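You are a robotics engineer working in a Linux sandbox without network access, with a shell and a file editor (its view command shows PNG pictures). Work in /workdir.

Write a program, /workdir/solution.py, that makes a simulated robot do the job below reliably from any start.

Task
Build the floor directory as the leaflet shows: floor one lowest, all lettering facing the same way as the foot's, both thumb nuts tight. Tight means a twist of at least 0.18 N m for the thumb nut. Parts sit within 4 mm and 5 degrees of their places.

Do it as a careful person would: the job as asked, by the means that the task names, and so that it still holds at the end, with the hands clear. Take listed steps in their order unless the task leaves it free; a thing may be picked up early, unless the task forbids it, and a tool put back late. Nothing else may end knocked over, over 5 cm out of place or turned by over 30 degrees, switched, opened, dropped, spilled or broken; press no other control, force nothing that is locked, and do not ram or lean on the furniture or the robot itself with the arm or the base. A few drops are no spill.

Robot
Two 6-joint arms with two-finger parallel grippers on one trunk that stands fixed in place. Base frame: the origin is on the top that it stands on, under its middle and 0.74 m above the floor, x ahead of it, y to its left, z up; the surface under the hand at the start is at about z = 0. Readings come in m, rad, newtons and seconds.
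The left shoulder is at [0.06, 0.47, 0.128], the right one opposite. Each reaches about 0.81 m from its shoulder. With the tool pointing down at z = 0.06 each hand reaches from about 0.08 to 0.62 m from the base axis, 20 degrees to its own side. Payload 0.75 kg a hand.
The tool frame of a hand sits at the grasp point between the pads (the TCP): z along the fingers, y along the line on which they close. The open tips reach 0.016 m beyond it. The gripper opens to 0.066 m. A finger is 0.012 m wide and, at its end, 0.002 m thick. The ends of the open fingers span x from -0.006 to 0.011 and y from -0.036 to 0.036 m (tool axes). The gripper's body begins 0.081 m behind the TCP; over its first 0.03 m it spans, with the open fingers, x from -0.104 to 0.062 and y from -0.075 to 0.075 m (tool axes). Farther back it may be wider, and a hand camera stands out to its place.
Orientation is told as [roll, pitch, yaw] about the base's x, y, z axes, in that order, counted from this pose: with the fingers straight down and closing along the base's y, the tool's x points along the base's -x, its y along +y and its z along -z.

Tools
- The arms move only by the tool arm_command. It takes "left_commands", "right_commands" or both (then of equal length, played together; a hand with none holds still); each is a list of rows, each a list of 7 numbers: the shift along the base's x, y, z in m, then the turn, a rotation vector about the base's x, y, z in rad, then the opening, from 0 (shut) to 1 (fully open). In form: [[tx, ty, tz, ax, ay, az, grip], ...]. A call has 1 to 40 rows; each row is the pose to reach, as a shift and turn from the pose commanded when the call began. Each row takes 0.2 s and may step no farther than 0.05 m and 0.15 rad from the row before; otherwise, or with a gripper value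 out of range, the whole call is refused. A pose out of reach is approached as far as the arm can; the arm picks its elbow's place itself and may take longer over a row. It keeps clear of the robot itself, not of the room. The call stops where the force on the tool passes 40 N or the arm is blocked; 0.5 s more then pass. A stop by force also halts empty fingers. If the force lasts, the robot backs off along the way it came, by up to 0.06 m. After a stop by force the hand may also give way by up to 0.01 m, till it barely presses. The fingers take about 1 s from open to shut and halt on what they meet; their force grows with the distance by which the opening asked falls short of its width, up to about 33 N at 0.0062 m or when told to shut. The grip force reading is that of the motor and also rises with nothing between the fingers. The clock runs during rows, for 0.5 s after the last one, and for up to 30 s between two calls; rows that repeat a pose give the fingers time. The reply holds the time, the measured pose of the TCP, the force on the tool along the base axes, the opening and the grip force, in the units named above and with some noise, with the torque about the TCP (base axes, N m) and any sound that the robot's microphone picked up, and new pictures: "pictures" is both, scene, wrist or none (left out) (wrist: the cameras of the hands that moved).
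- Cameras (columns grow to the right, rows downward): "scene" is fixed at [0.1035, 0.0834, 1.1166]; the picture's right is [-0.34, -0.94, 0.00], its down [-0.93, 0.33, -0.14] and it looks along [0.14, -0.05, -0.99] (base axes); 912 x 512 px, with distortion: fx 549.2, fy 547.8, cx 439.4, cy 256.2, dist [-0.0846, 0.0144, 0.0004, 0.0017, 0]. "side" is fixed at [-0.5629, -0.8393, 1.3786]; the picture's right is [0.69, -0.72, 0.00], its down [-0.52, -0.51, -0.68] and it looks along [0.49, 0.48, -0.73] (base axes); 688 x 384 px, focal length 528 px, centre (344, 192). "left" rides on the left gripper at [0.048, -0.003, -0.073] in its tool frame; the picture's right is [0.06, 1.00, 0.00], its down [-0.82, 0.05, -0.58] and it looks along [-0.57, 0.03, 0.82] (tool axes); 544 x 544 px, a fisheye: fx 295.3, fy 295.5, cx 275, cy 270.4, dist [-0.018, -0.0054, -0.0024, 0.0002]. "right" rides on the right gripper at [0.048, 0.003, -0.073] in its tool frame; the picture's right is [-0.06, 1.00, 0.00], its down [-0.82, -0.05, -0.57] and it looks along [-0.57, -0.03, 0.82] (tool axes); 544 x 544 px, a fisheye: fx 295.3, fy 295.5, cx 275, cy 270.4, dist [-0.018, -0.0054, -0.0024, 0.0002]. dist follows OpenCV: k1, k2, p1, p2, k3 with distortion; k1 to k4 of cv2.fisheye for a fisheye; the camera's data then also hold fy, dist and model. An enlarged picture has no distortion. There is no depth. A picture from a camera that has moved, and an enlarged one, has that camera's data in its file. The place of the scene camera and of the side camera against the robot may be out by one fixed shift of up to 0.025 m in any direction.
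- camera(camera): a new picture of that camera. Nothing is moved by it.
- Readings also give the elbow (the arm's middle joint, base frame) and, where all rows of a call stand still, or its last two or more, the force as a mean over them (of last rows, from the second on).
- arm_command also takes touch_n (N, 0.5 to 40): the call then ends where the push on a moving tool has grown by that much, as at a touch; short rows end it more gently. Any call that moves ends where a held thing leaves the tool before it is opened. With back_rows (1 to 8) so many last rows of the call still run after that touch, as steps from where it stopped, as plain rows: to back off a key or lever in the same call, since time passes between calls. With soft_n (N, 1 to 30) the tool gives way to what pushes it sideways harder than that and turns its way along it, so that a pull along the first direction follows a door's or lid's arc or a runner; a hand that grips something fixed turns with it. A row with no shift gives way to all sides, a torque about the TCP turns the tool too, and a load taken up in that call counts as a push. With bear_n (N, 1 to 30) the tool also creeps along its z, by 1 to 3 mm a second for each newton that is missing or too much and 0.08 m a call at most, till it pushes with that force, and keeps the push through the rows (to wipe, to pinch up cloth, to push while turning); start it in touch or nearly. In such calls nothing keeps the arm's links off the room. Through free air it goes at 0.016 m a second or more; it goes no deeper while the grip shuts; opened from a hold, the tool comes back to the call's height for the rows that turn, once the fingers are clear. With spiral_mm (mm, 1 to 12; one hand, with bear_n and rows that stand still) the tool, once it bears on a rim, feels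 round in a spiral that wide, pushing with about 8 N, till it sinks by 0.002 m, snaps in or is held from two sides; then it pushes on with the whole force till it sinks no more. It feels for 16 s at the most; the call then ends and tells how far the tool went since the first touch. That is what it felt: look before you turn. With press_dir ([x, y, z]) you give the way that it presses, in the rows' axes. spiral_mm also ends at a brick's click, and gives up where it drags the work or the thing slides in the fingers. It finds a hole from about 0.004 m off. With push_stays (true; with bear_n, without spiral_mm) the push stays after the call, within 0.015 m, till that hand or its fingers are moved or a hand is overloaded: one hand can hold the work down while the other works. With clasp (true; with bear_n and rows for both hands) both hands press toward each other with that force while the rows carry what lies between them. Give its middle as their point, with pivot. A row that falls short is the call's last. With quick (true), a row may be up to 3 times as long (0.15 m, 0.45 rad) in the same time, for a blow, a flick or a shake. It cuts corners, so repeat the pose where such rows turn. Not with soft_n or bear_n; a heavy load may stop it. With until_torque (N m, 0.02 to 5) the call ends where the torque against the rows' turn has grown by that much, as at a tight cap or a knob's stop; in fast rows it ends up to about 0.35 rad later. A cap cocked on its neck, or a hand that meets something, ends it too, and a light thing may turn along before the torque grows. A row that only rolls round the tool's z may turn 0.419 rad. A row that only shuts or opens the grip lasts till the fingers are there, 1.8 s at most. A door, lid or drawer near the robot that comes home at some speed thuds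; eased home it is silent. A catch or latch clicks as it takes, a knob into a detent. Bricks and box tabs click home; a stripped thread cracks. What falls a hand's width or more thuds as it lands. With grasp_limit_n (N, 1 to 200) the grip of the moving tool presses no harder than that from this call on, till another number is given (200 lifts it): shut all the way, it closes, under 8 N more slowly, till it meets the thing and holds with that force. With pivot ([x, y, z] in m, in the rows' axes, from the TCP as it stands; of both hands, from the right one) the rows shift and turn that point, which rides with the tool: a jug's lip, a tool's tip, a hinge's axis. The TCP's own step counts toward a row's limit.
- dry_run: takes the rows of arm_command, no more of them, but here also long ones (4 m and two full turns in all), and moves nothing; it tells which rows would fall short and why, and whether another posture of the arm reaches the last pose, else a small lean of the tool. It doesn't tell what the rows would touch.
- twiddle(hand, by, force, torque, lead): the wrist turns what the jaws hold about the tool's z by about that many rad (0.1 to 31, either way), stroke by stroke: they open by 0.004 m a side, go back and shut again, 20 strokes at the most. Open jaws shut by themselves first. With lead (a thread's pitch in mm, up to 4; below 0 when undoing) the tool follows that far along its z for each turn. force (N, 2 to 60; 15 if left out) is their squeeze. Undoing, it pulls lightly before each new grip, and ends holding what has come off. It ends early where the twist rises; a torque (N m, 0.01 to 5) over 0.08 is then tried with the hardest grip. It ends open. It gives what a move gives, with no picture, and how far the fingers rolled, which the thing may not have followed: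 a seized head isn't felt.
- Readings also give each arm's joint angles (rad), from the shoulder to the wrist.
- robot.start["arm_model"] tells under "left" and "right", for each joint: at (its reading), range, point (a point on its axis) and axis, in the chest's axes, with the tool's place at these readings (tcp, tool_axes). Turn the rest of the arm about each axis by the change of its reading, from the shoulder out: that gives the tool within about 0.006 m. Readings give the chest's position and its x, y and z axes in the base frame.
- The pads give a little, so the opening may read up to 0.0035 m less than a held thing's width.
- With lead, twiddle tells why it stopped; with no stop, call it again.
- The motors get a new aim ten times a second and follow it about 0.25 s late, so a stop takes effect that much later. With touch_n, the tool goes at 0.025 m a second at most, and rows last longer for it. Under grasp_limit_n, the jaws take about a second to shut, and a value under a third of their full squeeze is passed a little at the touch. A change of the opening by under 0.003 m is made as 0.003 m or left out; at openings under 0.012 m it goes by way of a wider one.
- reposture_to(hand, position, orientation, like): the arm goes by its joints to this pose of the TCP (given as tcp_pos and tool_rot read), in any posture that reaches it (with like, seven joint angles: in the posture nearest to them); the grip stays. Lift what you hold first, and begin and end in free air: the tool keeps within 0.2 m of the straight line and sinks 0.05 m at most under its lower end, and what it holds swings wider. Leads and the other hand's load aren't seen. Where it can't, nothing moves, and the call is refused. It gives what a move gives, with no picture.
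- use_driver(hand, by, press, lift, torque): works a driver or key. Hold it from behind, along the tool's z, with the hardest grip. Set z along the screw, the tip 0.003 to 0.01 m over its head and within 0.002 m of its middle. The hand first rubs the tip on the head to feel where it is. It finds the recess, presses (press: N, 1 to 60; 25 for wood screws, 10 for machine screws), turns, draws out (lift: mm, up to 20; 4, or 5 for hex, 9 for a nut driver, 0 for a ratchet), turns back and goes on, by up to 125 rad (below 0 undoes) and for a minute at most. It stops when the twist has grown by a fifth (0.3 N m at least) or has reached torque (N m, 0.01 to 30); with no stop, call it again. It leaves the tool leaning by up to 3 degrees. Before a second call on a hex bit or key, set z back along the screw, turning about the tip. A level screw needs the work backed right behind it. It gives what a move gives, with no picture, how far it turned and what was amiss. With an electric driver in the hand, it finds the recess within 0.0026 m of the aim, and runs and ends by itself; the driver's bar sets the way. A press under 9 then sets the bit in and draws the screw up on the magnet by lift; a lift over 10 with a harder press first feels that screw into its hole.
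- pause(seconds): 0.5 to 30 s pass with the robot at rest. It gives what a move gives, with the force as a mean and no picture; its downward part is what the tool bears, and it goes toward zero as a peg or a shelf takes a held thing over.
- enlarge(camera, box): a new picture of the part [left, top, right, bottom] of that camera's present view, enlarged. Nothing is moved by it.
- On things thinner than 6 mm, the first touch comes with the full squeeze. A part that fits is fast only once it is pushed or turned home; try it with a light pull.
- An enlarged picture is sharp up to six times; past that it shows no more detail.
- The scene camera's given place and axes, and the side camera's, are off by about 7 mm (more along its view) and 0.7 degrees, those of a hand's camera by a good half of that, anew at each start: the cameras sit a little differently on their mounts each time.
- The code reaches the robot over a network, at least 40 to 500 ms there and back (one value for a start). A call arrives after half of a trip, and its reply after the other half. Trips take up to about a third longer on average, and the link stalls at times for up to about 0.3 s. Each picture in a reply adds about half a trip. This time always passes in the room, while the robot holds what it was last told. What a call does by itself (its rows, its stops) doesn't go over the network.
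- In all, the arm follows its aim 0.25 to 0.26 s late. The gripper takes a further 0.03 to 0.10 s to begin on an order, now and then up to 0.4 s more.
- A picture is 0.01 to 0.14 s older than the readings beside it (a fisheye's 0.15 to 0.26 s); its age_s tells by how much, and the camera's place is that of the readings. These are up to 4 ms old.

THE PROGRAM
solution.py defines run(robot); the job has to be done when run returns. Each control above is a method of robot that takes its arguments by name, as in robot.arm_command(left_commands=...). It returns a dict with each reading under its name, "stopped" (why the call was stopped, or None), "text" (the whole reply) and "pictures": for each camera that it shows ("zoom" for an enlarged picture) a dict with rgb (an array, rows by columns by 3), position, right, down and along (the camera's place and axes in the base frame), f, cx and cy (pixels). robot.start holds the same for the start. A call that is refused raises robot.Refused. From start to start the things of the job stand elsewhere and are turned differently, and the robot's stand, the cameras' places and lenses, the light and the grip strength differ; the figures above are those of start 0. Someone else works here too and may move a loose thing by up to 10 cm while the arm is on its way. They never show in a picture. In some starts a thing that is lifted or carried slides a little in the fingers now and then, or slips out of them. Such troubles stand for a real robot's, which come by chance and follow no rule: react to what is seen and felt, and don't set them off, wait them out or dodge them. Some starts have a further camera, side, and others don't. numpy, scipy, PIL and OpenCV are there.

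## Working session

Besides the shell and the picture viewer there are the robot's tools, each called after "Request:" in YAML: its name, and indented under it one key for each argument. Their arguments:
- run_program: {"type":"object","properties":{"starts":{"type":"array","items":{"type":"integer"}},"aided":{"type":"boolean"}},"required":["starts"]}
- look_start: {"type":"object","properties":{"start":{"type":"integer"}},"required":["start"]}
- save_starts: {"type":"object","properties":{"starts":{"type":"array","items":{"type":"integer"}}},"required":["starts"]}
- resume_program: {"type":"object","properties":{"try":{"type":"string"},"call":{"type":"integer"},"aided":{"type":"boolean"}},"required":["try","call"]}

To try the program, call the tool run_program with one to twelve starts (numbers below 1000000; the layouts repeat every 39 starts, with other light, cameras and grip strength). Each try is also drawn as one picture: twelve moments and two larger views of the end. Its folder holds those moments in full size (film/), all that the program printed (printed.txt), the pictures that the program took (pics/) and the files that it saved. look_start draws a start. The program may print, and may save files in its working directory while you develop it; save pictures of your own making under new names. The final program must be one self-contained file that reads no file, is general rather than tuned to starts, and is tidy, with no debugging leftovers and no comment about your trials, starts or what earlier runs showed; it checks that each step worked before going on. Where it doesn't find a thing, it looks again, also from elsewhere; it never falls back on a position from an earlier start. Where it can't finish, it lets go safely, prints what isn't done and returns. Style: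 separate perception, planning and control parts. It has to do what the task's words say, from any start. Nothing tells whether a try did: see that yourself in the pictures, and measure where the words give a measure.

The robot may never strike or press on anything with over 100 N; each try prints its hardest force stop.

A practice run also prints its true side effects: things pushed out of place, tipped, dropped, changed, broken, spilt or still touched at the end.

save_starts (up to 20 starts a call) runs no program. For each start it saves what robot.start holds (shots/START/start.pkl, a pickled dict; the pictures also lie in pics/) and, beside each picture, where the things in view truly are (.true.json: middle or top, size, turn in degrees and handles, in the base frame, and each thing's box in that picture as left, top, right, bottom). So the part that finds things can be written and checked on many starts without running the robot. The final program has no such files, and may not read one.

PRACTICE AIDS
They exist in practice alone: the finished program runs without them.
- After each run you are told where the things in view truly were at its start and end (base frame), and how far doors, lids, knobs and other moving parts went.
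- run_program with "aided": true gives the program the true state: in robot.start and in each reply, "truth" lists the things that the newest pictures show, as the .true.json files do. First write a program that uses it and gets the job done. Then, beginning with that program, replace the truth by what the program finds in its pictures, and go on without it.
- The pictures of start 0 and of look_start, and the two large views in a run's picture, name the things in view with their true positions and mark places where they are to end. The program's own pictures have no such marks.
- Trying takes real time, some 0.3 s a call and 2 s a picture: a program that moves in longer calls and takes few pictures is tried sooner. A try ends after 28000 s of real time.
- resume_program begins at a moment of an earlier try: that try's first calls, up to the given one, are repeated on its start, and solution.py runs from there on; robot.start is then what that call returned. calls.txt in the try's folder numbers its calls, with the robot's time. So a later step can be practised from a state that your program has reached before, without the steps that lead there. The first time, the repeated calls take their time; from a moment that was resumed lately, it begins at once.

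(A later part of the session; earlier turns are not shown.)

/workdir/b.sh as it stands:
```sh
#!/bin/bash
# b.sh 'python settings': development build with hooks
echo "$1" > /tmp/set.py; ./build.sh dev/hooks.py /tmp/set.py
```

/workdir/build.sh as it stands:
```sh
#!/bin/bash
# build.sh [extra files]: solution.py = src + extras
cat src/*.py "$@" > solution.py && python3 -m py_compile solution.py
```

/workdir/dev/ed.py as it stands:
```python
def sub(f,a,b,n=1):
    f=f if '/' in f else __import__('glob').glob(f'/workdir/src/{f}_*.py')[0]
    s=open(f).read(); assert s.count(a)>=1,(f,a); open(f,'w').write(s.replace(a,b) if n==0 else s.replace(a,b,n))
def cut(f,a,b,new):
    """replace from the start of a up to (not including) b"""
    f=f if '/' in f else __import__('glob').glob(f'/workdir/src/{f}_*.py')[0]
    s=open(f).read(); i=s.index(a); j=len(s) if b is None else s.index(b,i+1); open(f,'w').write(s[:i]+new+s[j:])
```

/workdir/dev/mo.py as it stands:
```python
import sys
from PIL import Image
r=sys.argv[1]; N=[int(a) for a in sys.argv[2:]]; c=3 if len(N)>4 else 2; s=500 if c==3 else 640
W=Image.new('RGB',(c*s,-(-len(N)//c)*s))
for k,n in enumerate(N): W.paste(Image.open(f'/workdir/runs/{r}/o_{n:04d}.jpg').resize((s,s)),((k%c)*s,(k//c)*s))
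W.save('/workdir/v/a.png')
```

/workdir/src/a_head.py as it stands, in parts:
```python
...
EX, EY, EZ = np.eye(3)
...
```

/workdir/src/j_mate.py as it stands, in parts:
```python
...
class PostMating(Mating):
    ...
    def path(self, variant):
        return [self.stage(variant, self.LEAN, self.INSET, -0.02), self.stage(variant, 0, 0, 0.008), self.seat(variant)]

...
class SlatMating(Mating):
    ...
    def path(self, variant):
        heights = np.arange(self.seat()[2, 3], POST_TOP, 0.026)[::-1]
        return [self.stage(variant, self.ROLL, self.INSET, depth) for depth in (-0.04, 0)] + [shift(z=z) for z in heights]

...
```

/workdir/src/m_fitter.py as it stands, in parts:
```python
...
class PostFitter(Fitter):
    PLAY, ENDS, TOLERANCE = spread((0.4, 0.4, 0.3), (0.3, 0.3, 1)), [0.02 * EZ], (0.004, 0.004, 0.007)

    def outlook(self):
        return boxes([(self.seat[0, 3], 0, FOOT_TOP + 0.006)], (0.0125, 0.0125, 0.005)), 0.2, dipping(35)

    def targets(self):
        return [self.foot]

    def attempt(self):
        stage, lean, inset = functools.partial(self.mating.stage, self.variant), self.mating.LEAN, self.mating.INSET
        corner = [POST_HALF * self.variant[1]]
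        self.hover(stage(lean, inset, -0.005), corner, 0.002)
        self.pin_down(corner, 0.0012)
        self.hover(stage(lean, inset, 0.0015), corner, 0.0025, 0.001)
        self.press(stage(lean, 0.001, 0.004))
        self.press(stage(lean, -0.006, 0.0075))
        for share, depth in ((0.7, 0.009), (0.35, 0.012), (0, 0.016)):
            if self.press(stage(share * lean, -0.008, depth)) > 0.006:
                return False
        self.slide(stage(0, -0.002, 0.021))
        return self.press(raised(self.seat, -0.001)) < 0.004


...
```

View /workdir/v/a.png

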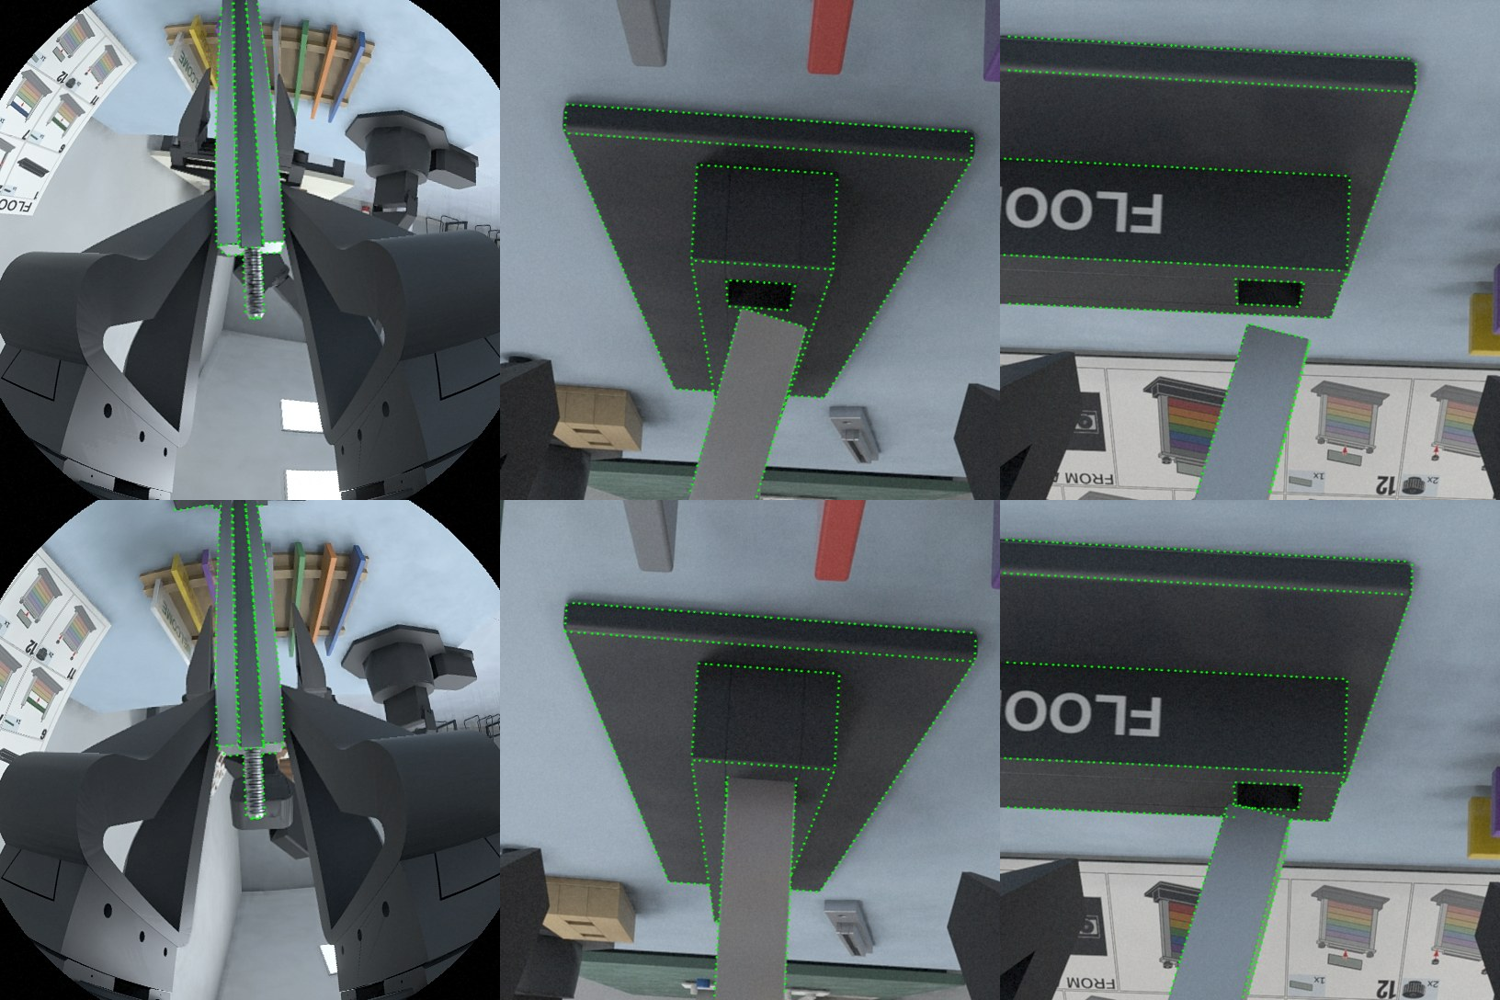

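```bash
cd /workdir && cat > /tmp/e.py <<'EOF'
import sys; sys.path.insert(0,'dev')
from ed import *
sub('m','[0.02 * EZ], (0.004, 0.004, 0.007)','[0.02 * EZ], (0.008, 0.008, 0.007)')
EOF
python3 /tmp/e.py; ./b.sh 'QUIT=False'
```

```text
(no output)
```

Request:
run_program:
  starts: [203,206,207,208,209,211,212,213]

```text
start 203: the program ran to its end; ended at 1185 s after 806 calls; force stops 0; side effects: none; picture: runs/036_start203/film.png
truly, at the start (base frame, m): grooved post middle [0.221, -0.238, 0.123], turned 173.0 degrees; grooved post middle [0.212, -0.308, 0.123], turned -97.0 degrees; top rail middle [0.448, -0.284, 0.01], turned 26.0 degrees; floor slat middle [0.346, 0.362, 0.019], turned -97.0 degrees; floor slat middle [0.257, 0.373, 0.019], turned -97.0 degrees; floor slat middle [0.406, 0.355, 0.019], turned -97.0 degrees; floor slat middle [0.287, 0.37, 0.019], turned -97.0 degrees; floor slat middle [0.227, 0.377, 0.019], turned -97.0 degrees; floor slat middle [0.376, 0.358, 0.019], turned -97.0 degrees; floor slat middle [0.317, 0.366, 0.019], turned -97.0 degrees; welcome plate middle [0.436, 0.351, 0.029], turned -97.0 degrees; thumb nut middle [0.17, -0.084, 0.009], turned 83.0 degrees; thumb nut middle [0.425, 0.005, 0.009], turned -144.0 degrees; slat holder middle [0.331, 0.364, 0.007], turned -97.0 degrees; post holder middle [0.216, -0.273, 0.015], turned -97.0 degrees
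truly, at the end (base frame, m): grooved post middle [0.33, -0.078, 0.125], turned 89.0 degrees; grooved post middle [0.33, 0.138, 0.125], turned -91.0 degrees; top rail middle [0.33, 0.03, 0.229], turned 90.0 degrees; floor slat middle [0.33, 0.029, 0.049], turned -90.0 degrees; floor slat middle [0.33, 0.029, 0.075], turned -90.0 degrees; floor slat middle [0.33, 0.029, 0.101], turned -90.0 degrees; floor slat middle [0.329, 0.03, 0.127], turned -90.0 degrees; floor slat middle [0.329, 0.03, 0.153], turned -90.0 degrees; floor slat middle [0.33, 0.03, 0.179], turned -90.0 degrees; floor slat middle [0.33, 0.03, 0.205], turned -90.0 degrees; welcome plate middle [0.33, 0.029, 0.252], turned -89.0 degrees; thumb nut middle [0.33, 0.138, 0.238], turned -35.0 degrees; thumb nut middle [0.33, -0.078, 0.238], turned 156.0 degrees; slat holder middle [0.329, 0.364, 0.007], turned -97.0 degrees; post holder middle [0.216, -0.273, 0.015], turned -98.0 degrees
retry green; retry green; retry second nut; retry plate; lean 0.1 done ['last look'] 806 1185

start 206: the program ran to its end; ended at 1135 s after 758 calls; force stops 0; side effects: none; picture: runs/036_start206/film.png
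truly, at the start (base frame, m): grooved post middle [0.226, -0.148, 0.123], turned -143.0 degrees; grooved post middle [0.268, -0.204, 0.123], turned -53.0 degrees; top rail middle [0.415, -0.036, 0.01], turned -90.0 degrees; floor slat middle [0.335, 0.364, 0.019], turned -80.0 degrees; floor slat middle [0.247, 0.349, 0.019], turned -80.0 degrees; floor slat middle [0.395, 0.374, 0.019], turned -80.0 degrees; floor slat middle [0.276, 0.354, 0.019], turned -80.0 degrees; floor slat middle [0.217, 0.344, 0.019], turned -80.0 degrees; floor slat middle [0.365, 0.369, 0.019], turned -80.0 degrees; floor slat middle [0.306, 0.359, 0.019], turned -80.0 degrees; welcome plate middle [0.424, 0.379, 0.029], turned -80.0 degrees; thumb nut middle [0.379, 0.147, 0.009], turned -14.0 degrees; thumb nut middle [0.192, -0.356, 0.009], turned 144.0 degrees; sign foot middle [0.28, 0.08, 0.018], turned -90.0 degrees; slat holder middle [0.321, 0.362, 0.007], turned -80.0 degrees; post holder middle [0.247, -0.176, 0.015], turned -53.0 degrees
truly, at the end (base frame, m): grooved post middle [0.28, -0.029, 0.125], turned 89.0 degrees; grooved post middle [0.28, 0.188, 0.125], turned -91.0 degrees; top rail middle [0.28, 0.08, 0.23], turned -90.0 degrees; floor slat middle [0.28, 0.08, 0.049], turned -90.0 degrees; floor slat middle [0.28, 0.079, 0.075], turned -90.0 degrees; floor slat middle [0.28, 0.079, 0.101], turned -90.0 degrees; floor slat middle [0.28, 0.079, 0.127], turned -90.0 degrees; floor slat middle [0.28, 0.079, 0.153], turned -90.0 degrees; floor slat middle [0.28, 0.079, 0.179], turned -90.0 degrees; floor slat middle [0.28, 0.078, 0.205], turned -90.0 degrees; welcome plate middle [0.28, 0.081, 0.252], turned -90.0 degrees; thumb nut middle [0.28, 0.188,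 0.238], turned 164.0 degrees; thumb nut middle [0.28, -0.029, 0.239], turned 47.0 degrees; slat holder middle [0.317, 0.361, 0.007], turned -80.0 degrees
retry green; retry plate; lean 0.4 done ['last look'] 758 1135

start 207: the program ran to its end; ended at 1308 s after 799 calls; force stops 0; side effects: none; picture: runs/036_start207/film.png
truly, at the start (base frame, m): grooved post middle [0.224, -0.255, 0.123], turned 171.0 degrees; grooved post middle [0.213, -0.324, 0.123], turned -99.0 degrees; top rail middle [0.417, -0.317, 0.01], turned -74.0 degrees; floor slat middle [0.31, 0.317, 0.019], turned -105.0 degrees; floor slat middle [0.223, 0.34, 0.019], turned -105.0 degrees; floor slat middle [0.368, 0.301, 0.019], turned -105.0 degrees; floor slat middle [0.252, 0.332, 0.019], turned -105.0 degrees; floor slat middle [0.194, 0.347, 0.019], turned -105.0 degrees; floor slat middle [0.339, 0.309, 0.019], turned -105.0 degrees; floor slat middle [0.281, 0.324, 0.019], turned -105.0 degrees; welcome plate middle [0.397, 0.294, 0.029], turned -105.0 degrees; thumb nut middle [0.436, -0.142, 0.009], turned 140.0 degrees; thumb nut middle [0.175, -0.148, 0.009], turned -32.0 degrees; sign foot middle [0.28, 0.03, 0.018], turned -90.0 degrees; slat holder middle [0.295, 0.321, 0.007], turned -105.0 degrees; leaflet middle [0.599, 0.033, 0.133], turned -95.0 degrees
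truly, at the end (base frame, m): grooved post middle [0.28, -0.078, 0.125], turned 90.0 degrees; grooved post middle [0.28, 0.138, 0.125], turned -91.0 degrees; top rail middle [0.279, 0.031, 0.229], turned 90.0 degrees; floor slat middle [0.28, 0.03, 0.049], turned -90.0 degrees; floor slat middle [0.28, 0.029, 0.075], turned -90.0 degrees; floor slat middle [0.28, 0.03, 0.101], turned -90.0 degrees; floor slat middle [0.28, 0.03, 0.127], turned -90.0 degrees; floor slat middle [0.28, 0.03, 0.153], turned -90.0 degrees; floor slat middle [0.28, 0.03, 0.179], turned -90.0 degrees; floor slat middle [0.28, 0.03, 0.205], turned -90.0 degrees; welcome plate middle [0.279, 0.03, 0.252], turned -90.0 degrees; thumb nut middle [0.28, -0.078, 0.238], turned 172.0 degrees; thumb nut middle [0.28, 0.138, 0.238], turned 91.0 degrees; slat holder middle [0.288, 0.323, 0.007], turned -105.0 degrees; post holder middle [0.218, -0.29, 0.015], turned -100.0 degrees
retry rail; lean -0.5 done ['last look'] 799 1308

start 208: the program ran to its end; ended at 1447 s after 838 calls; force stops 0; side effects: none; picture: runs/036_start208/film.png
truly, at the start (base frame, m): grooved post middle [0.198, -0.194, 0.123], turned -179.0 degrees; grooved post middle [0.199, -0.264, 0.123], turned -89.0 degrees; top rail middle [0.258, -0.399, 0.01], turned -23.0 degrees; floor slat middle [0.327, 0.373, 0.019], turned -120.0 degrees; floor slat middle [0.249, 0.418, 0.019], turned -120.0 degrees; floor slat middle [0.379, 0.343, 0.019], turned -120.0 degrees; floor slat middle [0.275, 0.403, 0.019], turned -120.0 degrees; floor slat middle [0.223, 0.433, 0.019], turned -120.0 degrees; floor slat middle [0.353, 0.358, 0.019], turned -120.0 degrees; floor slat middle [0.301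, 0.388, 0.019], turned -120.0 degrees; welcome plate middle [0.405, 0.328, 0.029], turned -120.0 degrees; thumb nut middle [0.461, 0.028, 0.009], turned 76.0 degrees; thumb nut middle [0.451, -0.24, 0.009], turned -25.0 degrees; sign foot middle [0.33, 0.03, 0.018], turned -90.0 degrees; post holder middle [0.199, -0.229, 0.015], turned -89.0 degrees; slat holder middle [0.314, 0.38, 0.007], turned -120.0 degrees
truly, at the end (base frame, m): grooved post middle [0.33, -0.079, 0.125], turned 89.0 degrees; grooved post middle [0.33, 0.138, 0.125], turned -91.0 degrees; top rail middle [0.33, 0.03, 0.23], turned -90.0 degrees; floor slat middle [0.33, 0.029, 0.049], turned -90.0 degrees; floor slat middle [0.33, 0.03, 0.075], turned -90.0 degrees; floor slat middle [0.33, 0.03, 0.101], turned -90.0 degrees; floor slat middle [0.33, 0.03, 0.127], turned -90.0 degrees; floor slat middle [0.33, 0.03, 0.153], turned -90.0 degrees; floor slat middle [0.33, 0.03, 0.179], turned -90.0 degrees; floor slat middle [0.33, 0.03, 0.205], turned -90.0 degrees; welcome plate middle [0.33, 0.029, 0.252], turned -89.0 degrees; thumb nut middle [0.33, 0.138, 0.238], turned 75.0 degrees; thumb nut middle [0.33, -0.079, 0.239], turned -154.0 degrees; slat holder middle [0.312, 0.381, 0.007], turned -120.0 degrees
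; recover the rail is not where it should be 386 - - - + drag ; recover the rail is not where it should be 433 - + drag ; recover the rail is not where it should be 463 + lean 0.3 done ['last look'] 838 1447

start 209: the program ran to its end; ended at 1326 s after 909 calls; force stops 0; side effects: none; picture: runs/036_start209/film.png
truly, at the start (base frame, m): grooved post middle [0.192, -0.185, 0.123], turned 144.0 degrees; grooved post middle [0.151, -0.242, 0.123], turned -126.0 degrees; top rail middle [0.431, -0.25, 0.01], turned -113.0 degrees; floor slat middle [0.321, 0.327, 0.019], turned -100.0 degrees; floor slat middle [0.232, 0.342, 0.019], turned -100.0 degrees; floor slat middle [0.38, 0.317, 0.019], turned -100.0 degrees; floor slat middle [0.261, 0.337, 0.019], turned -100.0 degrees; floor slat middle [0.202, 0.347, 0.019], turned -100.0 degrees; floor slat middle [0.35, 0.322, 0.019], turned -100.0 degrees; floor slat middle [0.291, 0.332, 0.019], turned -100.0 degrees; welcome plate middle [0.409, 0.311, 0.029], turned -100.0 degrees; thumb nut middle [0.425, 0.055, 0.009], turned -102.0 degrees; thumb nut middle [0.275, -0.2, 0.009], turned 2.0 degrees; slat holder middle [0.306, 0.329, 0.007], turned -100.0 degrees; post holder middle [0.171, -0.214, 0.015], turned -126.0 degrees; sign foot middle [0.33, 0.03, 0.018], turned -90.0 degrees
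truly, at the end (base frame, m): grooved post middle [0.33, -0.078, 0.125], turned 89.0 degrees; grooved post middle [0.33, 0.138, 0.125], turned -91.0 degrees; top rail middle [0.331, 0.031, 0.23], turned 90.0 degrees; floor slat middle [0.33, 0.03, 0.049], turned -90.0 degrees; floor slat middle [0.33, 0.03, 0.075], turned -90.0 degrees; floor slat middle [0.33, 0.031, 0.101], turned -90.0 degrees; floor slat middle [0.33, 0.031, 0.127], turned -90.0 degrees; floor slat middle [0.33, 0.031, 0.153], turned -90.0 degrees; floor slat middle [0.33, 0.031, 0.179], turned -90.0 degrees; floor slat middle [0.33, 0.031, 0.205], turned -90.0 degrees; welcome plate middle [0.331, 0.031, 0.252], turned -89.0 degrees; thumb nut middle [0.33, 0.138, 0.238], turned -155.0 degrees; thumb nut middle [0.33, -0.078, 0.238], turned 122.0 degrees; slat holder middle [0.304, 0.33, 0.007], turned -100.0 degrees
retry rail; retry rail; retry rail; retry rail; retry rail; ; recover the rail does not go into its place 468 retry rail; retry rail; retry rail; lean 0.8 done ['last look'] 909 1326

start 211: the program ran to its end; ended at 1313 s after 829 calls; force stops 0; side effects: none; picture: runs/036_start211/film.png
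truly, at the start (base frame, m): grooved post middle [0.326, -0.336, 0.123], turned -162.0 degrees; grooved post middle [0.347, -0.402, 0.123], turned -72.0 degrees; top rail middle [0.446, -0.242, 0.01], turned -81.0 degrees; floor slat middle [0.371, 0.275, 0.019], turned -73.0 degrees; floor slat middle [0.285, 0.248, 0.019], turned -73.0 degrees; floor slat middle [0.428, 0.293, 0.019], turned -73.0 degrees; floor slat middle [0.314, 0.257, 0.019], turned -73.0 degrees; floor slat middle [0.256, 0.24, 0.019], turned -73.0 degrees; floor slat middle [0.399, 0.284, 0.019], turned -73.0 degrees; floor slat middle [0.342, 0.266, 0.019], turned -73.0 degrees; welcome plate middle [0.457, 0.302, 0.029], turned -73.0 degrees; thumb nut middle [0.474, -0.027, 0.009], turned -93.0 degrees; thumb nut middle [0.245, -0.275, 0.009], turned 69.0 degrees; sign foot middle [0.33, -0.07, 0.018], turned -90.0 degrees; slat holder middle [0.357, 0.271, 0.007], turned -73.0 degrees; leaflet middle [0.638, -0.053, 0.133], turned -96.0 degrees
truly, at the end (base frame, m): grooved post middle [0.329, -0.178, 0.125], turned 89.0 degrees; grooved post middle [0.33, 0.038, 0.125], turned -91.0 degrees; top rail middle [0.328, -0.071, 0.23], turned -90.0 degrees; floor slat middle [0.33, -0.07, 0.049], turned -90.0 degrees; floor slat middle [0.33, -0.069, 0.075], turned -90.0 degrees; floor slat middle [0.329, -0.069, 0.101], turned -90.0 degrees; floor slat middle [0.329, -0.069, 0.127], turned -90.0 degrees; floor slat middle [0.329, -0.069, 0.153], turned -90.0 degrees; floor slat middle [0.329, -0.069, 0.179], turned -90.0 degrees; floor slat middle [0.329, -0.069, 0.205], turned -90.0 degrees; welcome plate middle [0.328, -0.072, 0.252], turned -89.0 degrees; thumb nut middle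 [0.329, -0.178, 0.238], turned -147.0 degrees; thumb nut middle [0.329, 0.039, 0.238], turned -157.0 degrees; post holder middle [0.337, -0.369, 0.015], turned -72.0 degrees; slat holder middle [0.354, 0.27, 0.007], turned -72.0 degrees
; recover the rail is not where it should be 443 + lean -0.8 done ['last look'] 829 1313

start 212: the program ran to its end; ended at 1315 s after 721 calls; force stops 0; side effects: none; picture: runs/036_start212/film.png
truly, at the start (base frame, m): grooved post middle [0.256, -0.194, 0.123], turned -158.0 degrees; grooved post middle [0.282, -0.259, 0.123], turned -68.0 degrees; top rail middle [0.035, -0.238, 0.01], turned -73.0 degrees; floor slat middle [0.339, 0.341, 0.019], turned -89.0 degrees; floor slat middle [0.249, 0.34, 0.019], turned -89.0 degrees; floor slat middle [0.399, 0.342, 0.019], turned -89.0 degrees; floor slat middle [0.279, 0.341, 0.019], turned -89.0 degrees; floor slat middle [0.219, 0.34, 0.019], turned -89.0 degrees; floor slat middle [0.369, 0.342, 0.019], turned -89.0 degrees; floor slat middle [0.309, 0.341, 0.019], turned -89.0 degrees; welcome plate middle [0.429, 0.342, 0.029], turned -89.0 degrees; thumb nut middle [0.169, 0.008, 0.009], turned -111.0 degrees; thumb nut middle [0.096, 0.023, 0.009], turned 63.0 degrees; slat holder middle [0.324, 0.341, 0.007], turned -89.0 degrees; post holder middle [0.269, -0.227, 0.015], turned -68.0 degrees; sign foot middle [0.28, 0.08, 0.018], turned -90.0 degrees
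truly, at the end (base frame, m): grooved post middle [0.28, -0.028, 0.125], turned 89.0 degrees; grooved post middle [0.28, 0.188, 0.125], turned -90.0 degrees; top rail middle [0.279, 0.08, 0.23], turned 90.0 degrees; floor slat middle [0.28, 0.081, 0.049], turned -90.0 degrees; floor slat middle [0.28, 0.08, 0.075], turned -90.0 degrees; floor slat middle [0.28, 0.08, 0.101], turned -90.0 degrees; floor slat middle [0.28, 0.08, 0.127], turned -90.0 degrees; floor slat middle [0.28, 0.08, 0.153], turned -90.0 degrees; floor slat middle [0.279, 0.08, 0.179], turned -90.0 degrees; floor slat middle [0.279, 0.08, 0.205], turned -90.0 degrees; welcome plate middle [0.279, 0.079, 0.252], turned -90.0 degrees; thumb nut middle [0.279, 0.188, 0.238], turned 20.0 degrees; thumb nut middle [0.279, -0.029, 0.238], turned -53.0 degrees; slat holder middle [0.32, 0.341, 0.007], turned -90.0 degrees
lean -0.7 done ['last look'] 721 1314

start 213: the program ran to its end; ended at 1659 s after 856 calls; force stops 0; side effects: none; picture: runs/036_start213/film.png
truly, at the start (base frame, m): grooved post middle [0.166, -0.259, 0.123], turned -149.0 degrees; grooved post middle [0.202, -0.318, 0.123], turned -59.0 degrees; top rail middle [0.463, -0.496, 0.01], turned 177.0 degrees; floor slat middle [0.352, 0.29, 0.019], turned -78.0 degrees; floor slat middle [0.264, 0.272, 0.019], turned -78.0 degrees; floor slat middle [0.411, 0.302, 0.019], turned -78.0 degrees; floor slat middle [0.293, 0.278, 0.019], turned -78.0 degrees; floor slat middle [0.234, 0.266, 0.019], turned -78.0 degrees; floor slat middle [0.381, 0.296, 0.019], turned -78.0 degrees; floor slat middle [0.323, 0.284, 0.019], turned -78.0 degrees; welcome plate middle [0.44, 0.308, 0.029], turned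 -78.0 degrees; thumb nut middle [0.153, -0.016, 0.009], turned -166.0 degrees; thumb nut middle [0.076, -0.28, 0.009], turned -174.0 degrees; slat holder middle [0.337, 0.287, 0.007], turned -78.0 degrees; sign foot middle [0.33, -0.07, 0.018], turned -90.0 degrees; leaflet middle [0.555, -0.161, 0.133], turned -106.0 degrees
truly, at the end (base frame, m): grooved post middle [0.33, -0.178, 0.125], turned 89.0 degrees; grooved post middle [0.33, 0.038, 0.125], turned -91.0 degrees; top rail middle [0.329, -0.071, 0.23], turned 90.0 degrees; floor slat middle [0.33, -0.07, 0.049], turned -90.0 degrees; floor slat middle [0.33, -0.07, 0.075], turned -90.0 degrees; floor slat middle [0.33, -0.07, 0.101], turned -90.0 degrees; floor slat middle [0.33, -0.069, 0.127], turned -90.0 degrees; floor slat middle [0.33, -0.069, 0.153], turned -90.0 degrees; floor slat middle [0.33, -0.069, 0.179], turned -90.0 degrees; floor slat middle [0.33, -0.069, 0.205], turned -90.0 degrees; welcome plate middle [0.33, -0.071, 0.252], turned -90.0 degrees; thumb nut middle [0.33, -0.178, 0.238], turned 133.0 degrees; thumb nut middle [0.33, 0.039, 0.238], turned -142.0 degrees; slat holder middle [0.336, 0.287, 0.007], turned -78.0 degrees; post holder middle [0.184, -0.289, 0.015], turned -59.0 degrees
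drag ; recover the rail is not where it should be 462 + lean -1.0 done ['last look'] 856 1659
```

```bash
cd /workdir; grep -hE "NOTCHES" runs/036_start20[3679]/log.txt | cut -c12-110; grep -v " fit " runs/036_start209/log.txt | awk '$1>=385 && $1<=545' | cut -c1-170 | sed 's/ sd \[[^]]*\]//; s/ z\[.*//' | grep -v "CHECKPOINT\|travel\|worst" | head -120
```

```text
  NOTCHES right first post [40.7  6.5 18.2  9. ] ray [0.33, 0.09, -0.94]
  NOTCHES right first post [70.9 46.3 44.2 51.9] ray [-0.52, 0.14, -0.84]
  NOTCHES right second post [72.6 43.9 46.3 60.2] ray [-0.35, 0.0, -0.94]
  NOTCHES right second post [ 10.3  -1.7 -12.1 -15.1] ray [0.7, 0.0, -0.71]
  NOTCHES right first post [51.3 18.8 28.  15.6] ray [0.25, 0.25, -0.94]
  NOTCHES right first post [72.7 48.  43.8 49.6] ray [-0.51, -0.14, -0.85]
  NOTCHES right second post [74.5 42.7 48.9 56.3] ray [-0.35, -0.09, -0.93]
  NOTCHES right second post [32.5 22.7 12.8  9.7] ray [0.51, 0.51, -0.7]
  NOTCHES right first post [49.8 14.3 25.1 17. ] ray [0.32, 0.09, -0.94]
  NOTCHES right first post [72.  51.4 45.4 49.8] ray [-0.51, 0.13, -0.85]
  NOTCHES right second post [76.3 43.5 48.7 66.2] ray [-0.34, -0.0, -0.94]
  NOTCHES right second post [53.5 18.1 27.7 13.3] ray [0.33, 0.57, -0.75]
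  NOTCHES right first post [70.4 29.1 41.9 30.1] ray [0.34, -0.1, -0.93]
  NOTCHES right first post [66.1 46.7 42.  48.4] ray [-0.62, 0.37, -0.69]
  NOTCHES right second post [71.7 32.8 49.4 50.7] ray [-0.3, 0.19, -0.94]
  NOTCHES right second post [45.9 29.3 21.  18.2] ray [0.69, -0.2, -0.7]
 385  593.5   CATCHUP foot False
 385  593.5   CATCHUP second post False
 385  593.5   CATCHUP foot False
 385  593.5   CATCHUP first post False
 385  593.5  measured [  0.4  -0.  248.4] [ -0.2   0.6 180. ] pad[-0.3  0.1  6.8]
 389  600.1  hover True [ 0.3 -0.2  0.9  0.3  0.6  1.1] F [-1.7 -1.9 -3.9]
 390  601.6  slide [ 0.7 -0.7 12. ] [ 0.8  1.2 -0.3] F [ 8.6 12.5  7.5]
 391  603.5  slide [-1.3  0.4 15.9] [ 1.   1.9 -0.4] F [-0.5 -0.8 10.9]
 393  603.5   CATCHUP foot False
 393  603.5   CATCHUP second post False
 393  603.5   CATCHUP foot False
 393  603.5   CATCHUP first post False
 393  603.5  measured [ -1.3   1.1 242.2] [ -0.2  -3.8 179.5] pad[-0.3  0.2  6.9]
 393  603.5  off [-1.3  0.1 12.4 -1.3  2.  12. ]
 393  603.5 WITHDRAW
 394  606.2  slide [ 0.5  0.4 -2.1] [ 0.2 -0.3  0.1] F [ -9.  -13.3  -8.7]
 397  607.6   CATCHUP foot False
 397  607.6   CATCHUP second post False
 397  607.6   CATCHUP foot False
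 397  607.6   CATCHUP first post False
 397  607.6  measured [  0.5  -1.4 262.7] [   0.3   -0.9 -179.9] pad[-0.4  0.   7. ]
 399  611.5  hover True [0.4 0.3 0.5 0.4 0.3 0.9] F [ 2.2  4.2 -1.5]
 401  611.5   CATCHUP foot False
 401  611.5   CATCHUP first post False
 401  611.5  measured [ -0.2   0.5 250. ] [  -0.2   -0.  -180. ] pad[-0.4  0.   7. ]
 405  617.8  hover True [-0.4 -0.1 -1.2 -0.4 -0.1 -0.7] F [ 9.5 13.3  4.2]
 406  619.4  slide [-0.4  0.1  2.5] [0.4 0.3 0.1] F [ 9.5 12.8  6.3]
 407  620.8  slide [-0.7  1.3  4. ] [ 0.3  0.8 -0.1] F [ 8.1 10.7  8. ]
 409  620.8   CATCHUP foot False
 409  620.8   CATCHUP second post False
 409  620.8   CATCHUP foot False
 409  620.8   CATCHUP first post False
 409  620.8  measured [ -0.2   0.9 231.6] [   8.7   -1.5 -179.7] pad[-0.4 -0.2  7. ]
 409  620.8  off [-0.7  1.1 12.   0.3  0.6 -8.8]
 409  620.8 WITHDRAW
 410  623.6  slide [ 0.7  1.3 -2.1] [ 0.1 -0.1 -0.2] F [ -8.9 -12.3  -8.5]
 413  625.2   CATCHUP foot False
 413  625.2   CATCHUP second post False
 413  625.2   CATCHUP foot False
 413  625.2   CATCHUP first post False
 413  625.2  measured [  0.2   1.5 262.2] [ -0.9  -1.4 179.8] pad[-0.5 -0.   7.2]
 414  627.6  hover True [ 0.1  0.8 -0.1  0.1  0.9 -0.3] F [ 9.3 12.2  4.6]
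 416  627.6   CATCHUP foot False
 416  627.6   CATCHUP first post False
 416  627.6  measured [ -0.4   1.  249.1] [ -0.1  -0.3 180. ] pad[-0.6 -0.   7.2]
 418  631.2  hover True [ 0.1 -0.1 -0.1  0.1 -0.3  0.5] F [ 1.8  2.8 -2.5]
 419  632.8  slide [-1.   0.1  1.8] [0.2 0.6 0.3] F [ 7.3 11.   5.2]
 420  634.0  slide [-0.5  0.4  3.6] [ 0.3  0.7 -0.2] F [7.5 8.7 8.5]
 421  634.0   CATCHUP rail False
 422  634.0   CATCHUP foot False
 422  634.0   CATCHUP second post False
 422  634.0   CATCHUP foot False
 422  634.0   CATCHUP first post False
 422  634.0  measured [  0.    0.2 231.8] [   7.8   -2.5 -179.4] pad[-0.5  0.1  7.6]
 422  634.0  off [-0.4  1.1 11.2  0.5 -0.6 -7.6]
 422  634.0 WITHDRAW
 423  636.9  slide [ 0.5  0.8 -1.1] [ 0.2 -0.  -0.3] F [ -7.9 -10.6  -7.5]
 426  638.5   CATCHUP foot False
 426  638.5   CATCHUP second post False
 426  638.5   CATCHUP foot False
 426  638.5   CATCHUP first post False
 426  638.5  measured [ -0.9  -0.4 265.3] [ -0.6  -2.7 179.3] pad[-0.8  0.3  7.3]
 428  642.3  hover True [ 0.2 -0.5 -0.4  0.2  0.8 -0.8] F [-0.5  1.5  2.9]
 430  642.3   CATCHUP foot False
 430  642.3   CATCHUP second post False
 430  642.3   CATCHUP foot False
 430  642.3   CATCHUP first post False
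 430  642.3  measured [ -0.3   0.1 248.9] [ -0.1   0.1 179.8] pad[-0.9  0.3  7.3]
 434  649.2  hover True [ 0.1  0.3  0.7  0.1  0.  -0. ] F [-0.1 -1.2 -0.6]
 435  650.8  slide [-3.5  0.4 11.7] [ 0.3  1.9 -0.4] F [ 6.5  6.6 14.7]
 436  652.6  slide [-2.6 -0.2 15.7] [ 0.6  2.  -0.2] F [-2.2 -2.7  9.6]
 438  652.6   CATCHUP foot False
 438  652.6   CATCHUP second post False
 438  652.6   CATCHUP foot False
 438  652.6   CATCHUP first post False
 438  652.6  measured [ -2.4  -0.3 242.3] [  -0.1    1.7 -179.9] pad[-0.9  0.2  6.8]
 438  652.6  off [-2.4 -0.2 12.2 -2.4 -0.4 12.5]
 438  652.6 WITHDRAW
 439  655.3  slide [-0.1  1.4 -7.5] [-0.4 -0.9 -0.1] F [-1.8 -2.7 -6.3]
 441  656.7   CATCHUP rail False
 442  656.7   CATCHUP foot False
 442  656.7   CATCHUP first post False
 442  656.7  measured [  0.5   0.8 263.9] [   3.8   -3.9 -178.9] pad[-0.3  0.6  7.2]
 447  664.5  hover True [-0.5  0.6 -0.4 -0.5  0.7 -1.2] F [3.3 4.9 1.8]
 449  664.5   CATCHUP foot False
 449  664.5   CATCHUP first post False
 449  664.5  measured [ -1.6   0.6 248.8] [ -1.2  -2.9 178.9] pad[-1.1  0.3  7.1]
 452  669.6  measured [ -1.4   1.5 247.9] [ -1.4  -3.2 178.7] pad[-1.1  0.5  7.2]
 461  685.5  hover False [ 0.1 -1.2 -0.4  0.1 -1.3  0. ] F [-0.2  0.1 -3.5]
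 462  687.2  slide [0.5 0.1 0.5] [-0.1  0.1 -0.3] F [ 0.8 -0.1  2.9]
 463  687.2   CATCHUP rail False
 464  687.2   CATCHUP foot False
 464  687.2   CATCHUP second post False
 464  687.2   CATCHUP foot False
 464  687.2   CATCHUP first post False
 464  687.2  measured [  0.3  -1.3 230.4] [  0.4  -1.7 179.9] pad[-1.2 -0.6  7.5]
 464  687.2  off [ 0.3 -1.4 -0.1  0.3 -1.2  0.9]
 465  689.9  slide [-0.1  0.8  7.7] [ 0.6  0.5 -0.3] F [-1.8 -0.8  6.6]
 466  691.5  slide [-1.5  1.8 13.6] [ 0.8  1.4 -0.5] F [ 3.2  4.7 16.1]
 466  691.5 WITHDRAW
 467  693.3  slide [0.7 1.7 0.9] [ 0.2 -0.2 -0.2] F [-0.7  0.4 -7.2]
 468  694.7 TROUBLE the rail does not go into its place ['_run_module_as_main', '_run_code', '<module>', 'run', 'work', 'persist', 'fit', 'work']
 468  694.7 RECOVER []
 471  697.9   CATCHUP foot False
 474  707.3 RECOVERED
 475  713.0 CLOSE_ON left rail pad[60.  0.  7.]
 482  723.2  held pad[60.3  0.   6.4]
 484  725.6 BROUGHT ('left', 3.141592653589793)
 485  725.6   CATCHUP foot False
 485  725.6   CATCHUP holder False
 485  725.6  RELOCATE scene holder False [ 165.2 -215.     0.1] [   0.   -0. -126.]
 489  735.2   CATCHUP foot False
 489  735.2   CATCHUP first post False
 489  735.2  measured [ -3.7   4.9 264.3] [  -0.8    0.9 -179.5] pad[60.5  0.   5.1]
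 497  747.1  hover True [-0.7  0.1  0.6 -0.7  0.7  0.7] F [ 4.9 -5.2  4.5]
 499  747.1   CATCHUP foot False
 499  747.1   CATCHUP first post False
 499  747.1  measured [ -1.1   0.9 249.2] [  0.   -0.1 179.9] pad[60.5  0.   5.2]
 507  759.1  hover False [-0.1  0.2  1.9 -0.1 -0.2  1.6] F [1.1 0.9 2.4]
 508  760.9  slide [1.  1.  3.2] [ 0.1 -0.2  0.1] F [ 6.7 -8.   6.7]
```

```bash
cd /workdir && python3 dev/mo.py 036_start209 400 401 409 464; grep " fit " runs/036_start209/log.txt | awk '($1>=400 && $1<=401)||$1==464' | cut -c1-110; grep -v " fit " runs/036_start209/log.txt | awk '$1>=508 && $1<=575' | cut -c1-170 | sed 's/ sd \[[^]]*\]//; s/ z\[.*//' | grep -E "off|WITH|hover|slide" | head -50
```

```text
 400  611.5   fit right second post n=  0 m=0.00 |x|=0.0 [0. 0. 0.] [0. 0. 0.]
 400  611.5   fit right first post  n=  0 m=0.00 |x|=0.0 [0. 0. 0.] [0. 0. 0.]
 400  611.5   fit right rail        n=412 m=0.90 |x|=0.4 [ 0.1 -0.  -0.1] [-0.1 -0.1  0. ]
 401  611.5   fit left  second post n=108 m=0.76 |x|=0.4 [-0.   0.1  0.1] [-0.  0.  0.]
 401  611.5   fit left  first post  n=102 m=0.68 |x|=0.6 [-0.2  0.  -0.4] [-0.  -0.1 -0. ]
 401  611.5   fit left  foot        n=1009 m=0.88 |x|=1.3 [ 0.1  0.3 -1.1] [ 0.2  0.  -0.1]
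 401  611.5   fit left  foot        n=1010 m=0.88 |x|=1.1 [ 0.1  0.2 -1. ] [ 0.2  0.  -0.1]
 401  611.5   fit left  rail        n=267 m=0.85 |x|=0.6 [ 0.3 -0.2  0.1] [0.2 0.  0. ]
 464  687.2   fit left  second post n= 91 m=0.75 |x|=0.8 [-1.2 -0.1  0.2] [-0.   0.1  0.1]
 464  687.2   fit left  foot        n=973 m=0.90 |x|=1.7 [-1.5  0.7 -1.1] [ 0.2  0.2 -0.2]
 464  687.2   fit left  foot        n=977 m=0.90 |x|=1.1 [-1.5  0.9 -1.1] [ 0.2  0.  -0.4]
 464  687.2   fit left  first post  n= 85 m=0.67 |x|=0.2 [ 0.1 -0.2 -0. ] [-0.  0.  0.]
 464  687.2   fit left  foot        n=978 m=0.89 |x|=1.5 [-0.5  0.8 -1.1] [ 0.2  0.1 -0.2]
 464  687.2   fit left  foot        n=975 m=0.91 |x|=1.1 [-0.5  0.9 -1.2] [ 0.2 -0.  -0.4]
 464  687.2   fit left  rail        n=272 m=0.89 |x|=1.3 [ 0.1  1.6 -0.2] [-1.3 -0.2  0.2]
 508  760.9  slide [1.  1.  3.2] [ 0.1 -0.2  0.1] F [ 6.7 -8.   6.7]
 509  762.5  slide [0.1 0.6 1.1] [ 0.3 -0.2  0.2] F [ 4.3 -4.1 -0.3]
 511  762.5  off [-0.8  1.1 13.   0.1 -0.3 -7. ]
 511  762.5 WITHDRAW
 512  765.1  slide [ 0.2  0.6 -2.3] [-0.1  0.4 -0.1] F [-8.5  8.4 -9.5]
 518  771.6  hover True [-0.9 -0.3 -0.7 -0.9 -0.3 -0.4] F [ 10.4 -12.4   6. ]
 522  775.2  hover True [ 0.6  0.1  0.4  0.6  0.4 -0.4] F [  8.9 -10.7   6.8]
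 523  776.8  slide [0.2 0.1 3.7] [ 0.1 -0.3 -0. ] F [  9.3 -10.9   7.1]
 524  778.2  slide [0.7 0.3 3.7] [ 0.3 -0.4 -0.2] F [ 6.6 -9.4  6. ]
 526  778.2  off [-0.1  1.  12.9  0.6  0.8 -4.4]
 526  778.2 WITHDRAW
 527  780.8  slide [ 0.9  0.6 -1.4] [ 0.1  0.2 -0.1] F [-8.4  9.8 -9.3]
 531  784.5  hover True [-0.4  0.5 -0.4 -0.4 -0.  -0.2] F [  9.7 -12.8   7. ]
 539  793.8  hover True [-0.4  0.   0.2 -0.4  0.1  0.4] F [-1.5  2.5 -0.7]
 540  795.4  slide [2.1 0.  0.3] [-0.2 -0.1  0.2] F [  9.5 -10.7   7. ]
 542  795.4  off [ 0.7  0.5 13.2  1.4  0.9 -3.6]
 542  795.4 WITHDRAW
 543  798.0  slide [ 1.  -0.  -1.2] [-0.2  0.  -0. ] F [-9.9 12.2 -9.3]
 548  803.2  hover True [ 0.8 -0.3 -1.7  0.8 -0.  -1.3] F [ 12.7 -14.    7.3]
 553  808.2  hover True [ 0.7 -0.3 -1.2  0.7 -0.4 -0.7] F [-8.8 11.7 -8.3]
 554  809.8  slide [1.1 0.2 0.2] [-0.  -0.  -0.2] F [ 11.4 -13.4   6.4]
 556  809.8  off [ 0.8  0.  -1.3  0.8  0.2 -0.6]
 557  812.5  slide [-0.  -0.6  2.5] [-0.1 -0.1 -0.2] F [  9.9 -12.2   7.6]
 558  813.9  slide [-0.8 -0.2  6. ] [ 0.4 -0.6 -0. ] F [  9.5 -12.4   8.5]
 560  813.9  off [-0.8  0.6  2.3 -0.8  1.   1.1]
```

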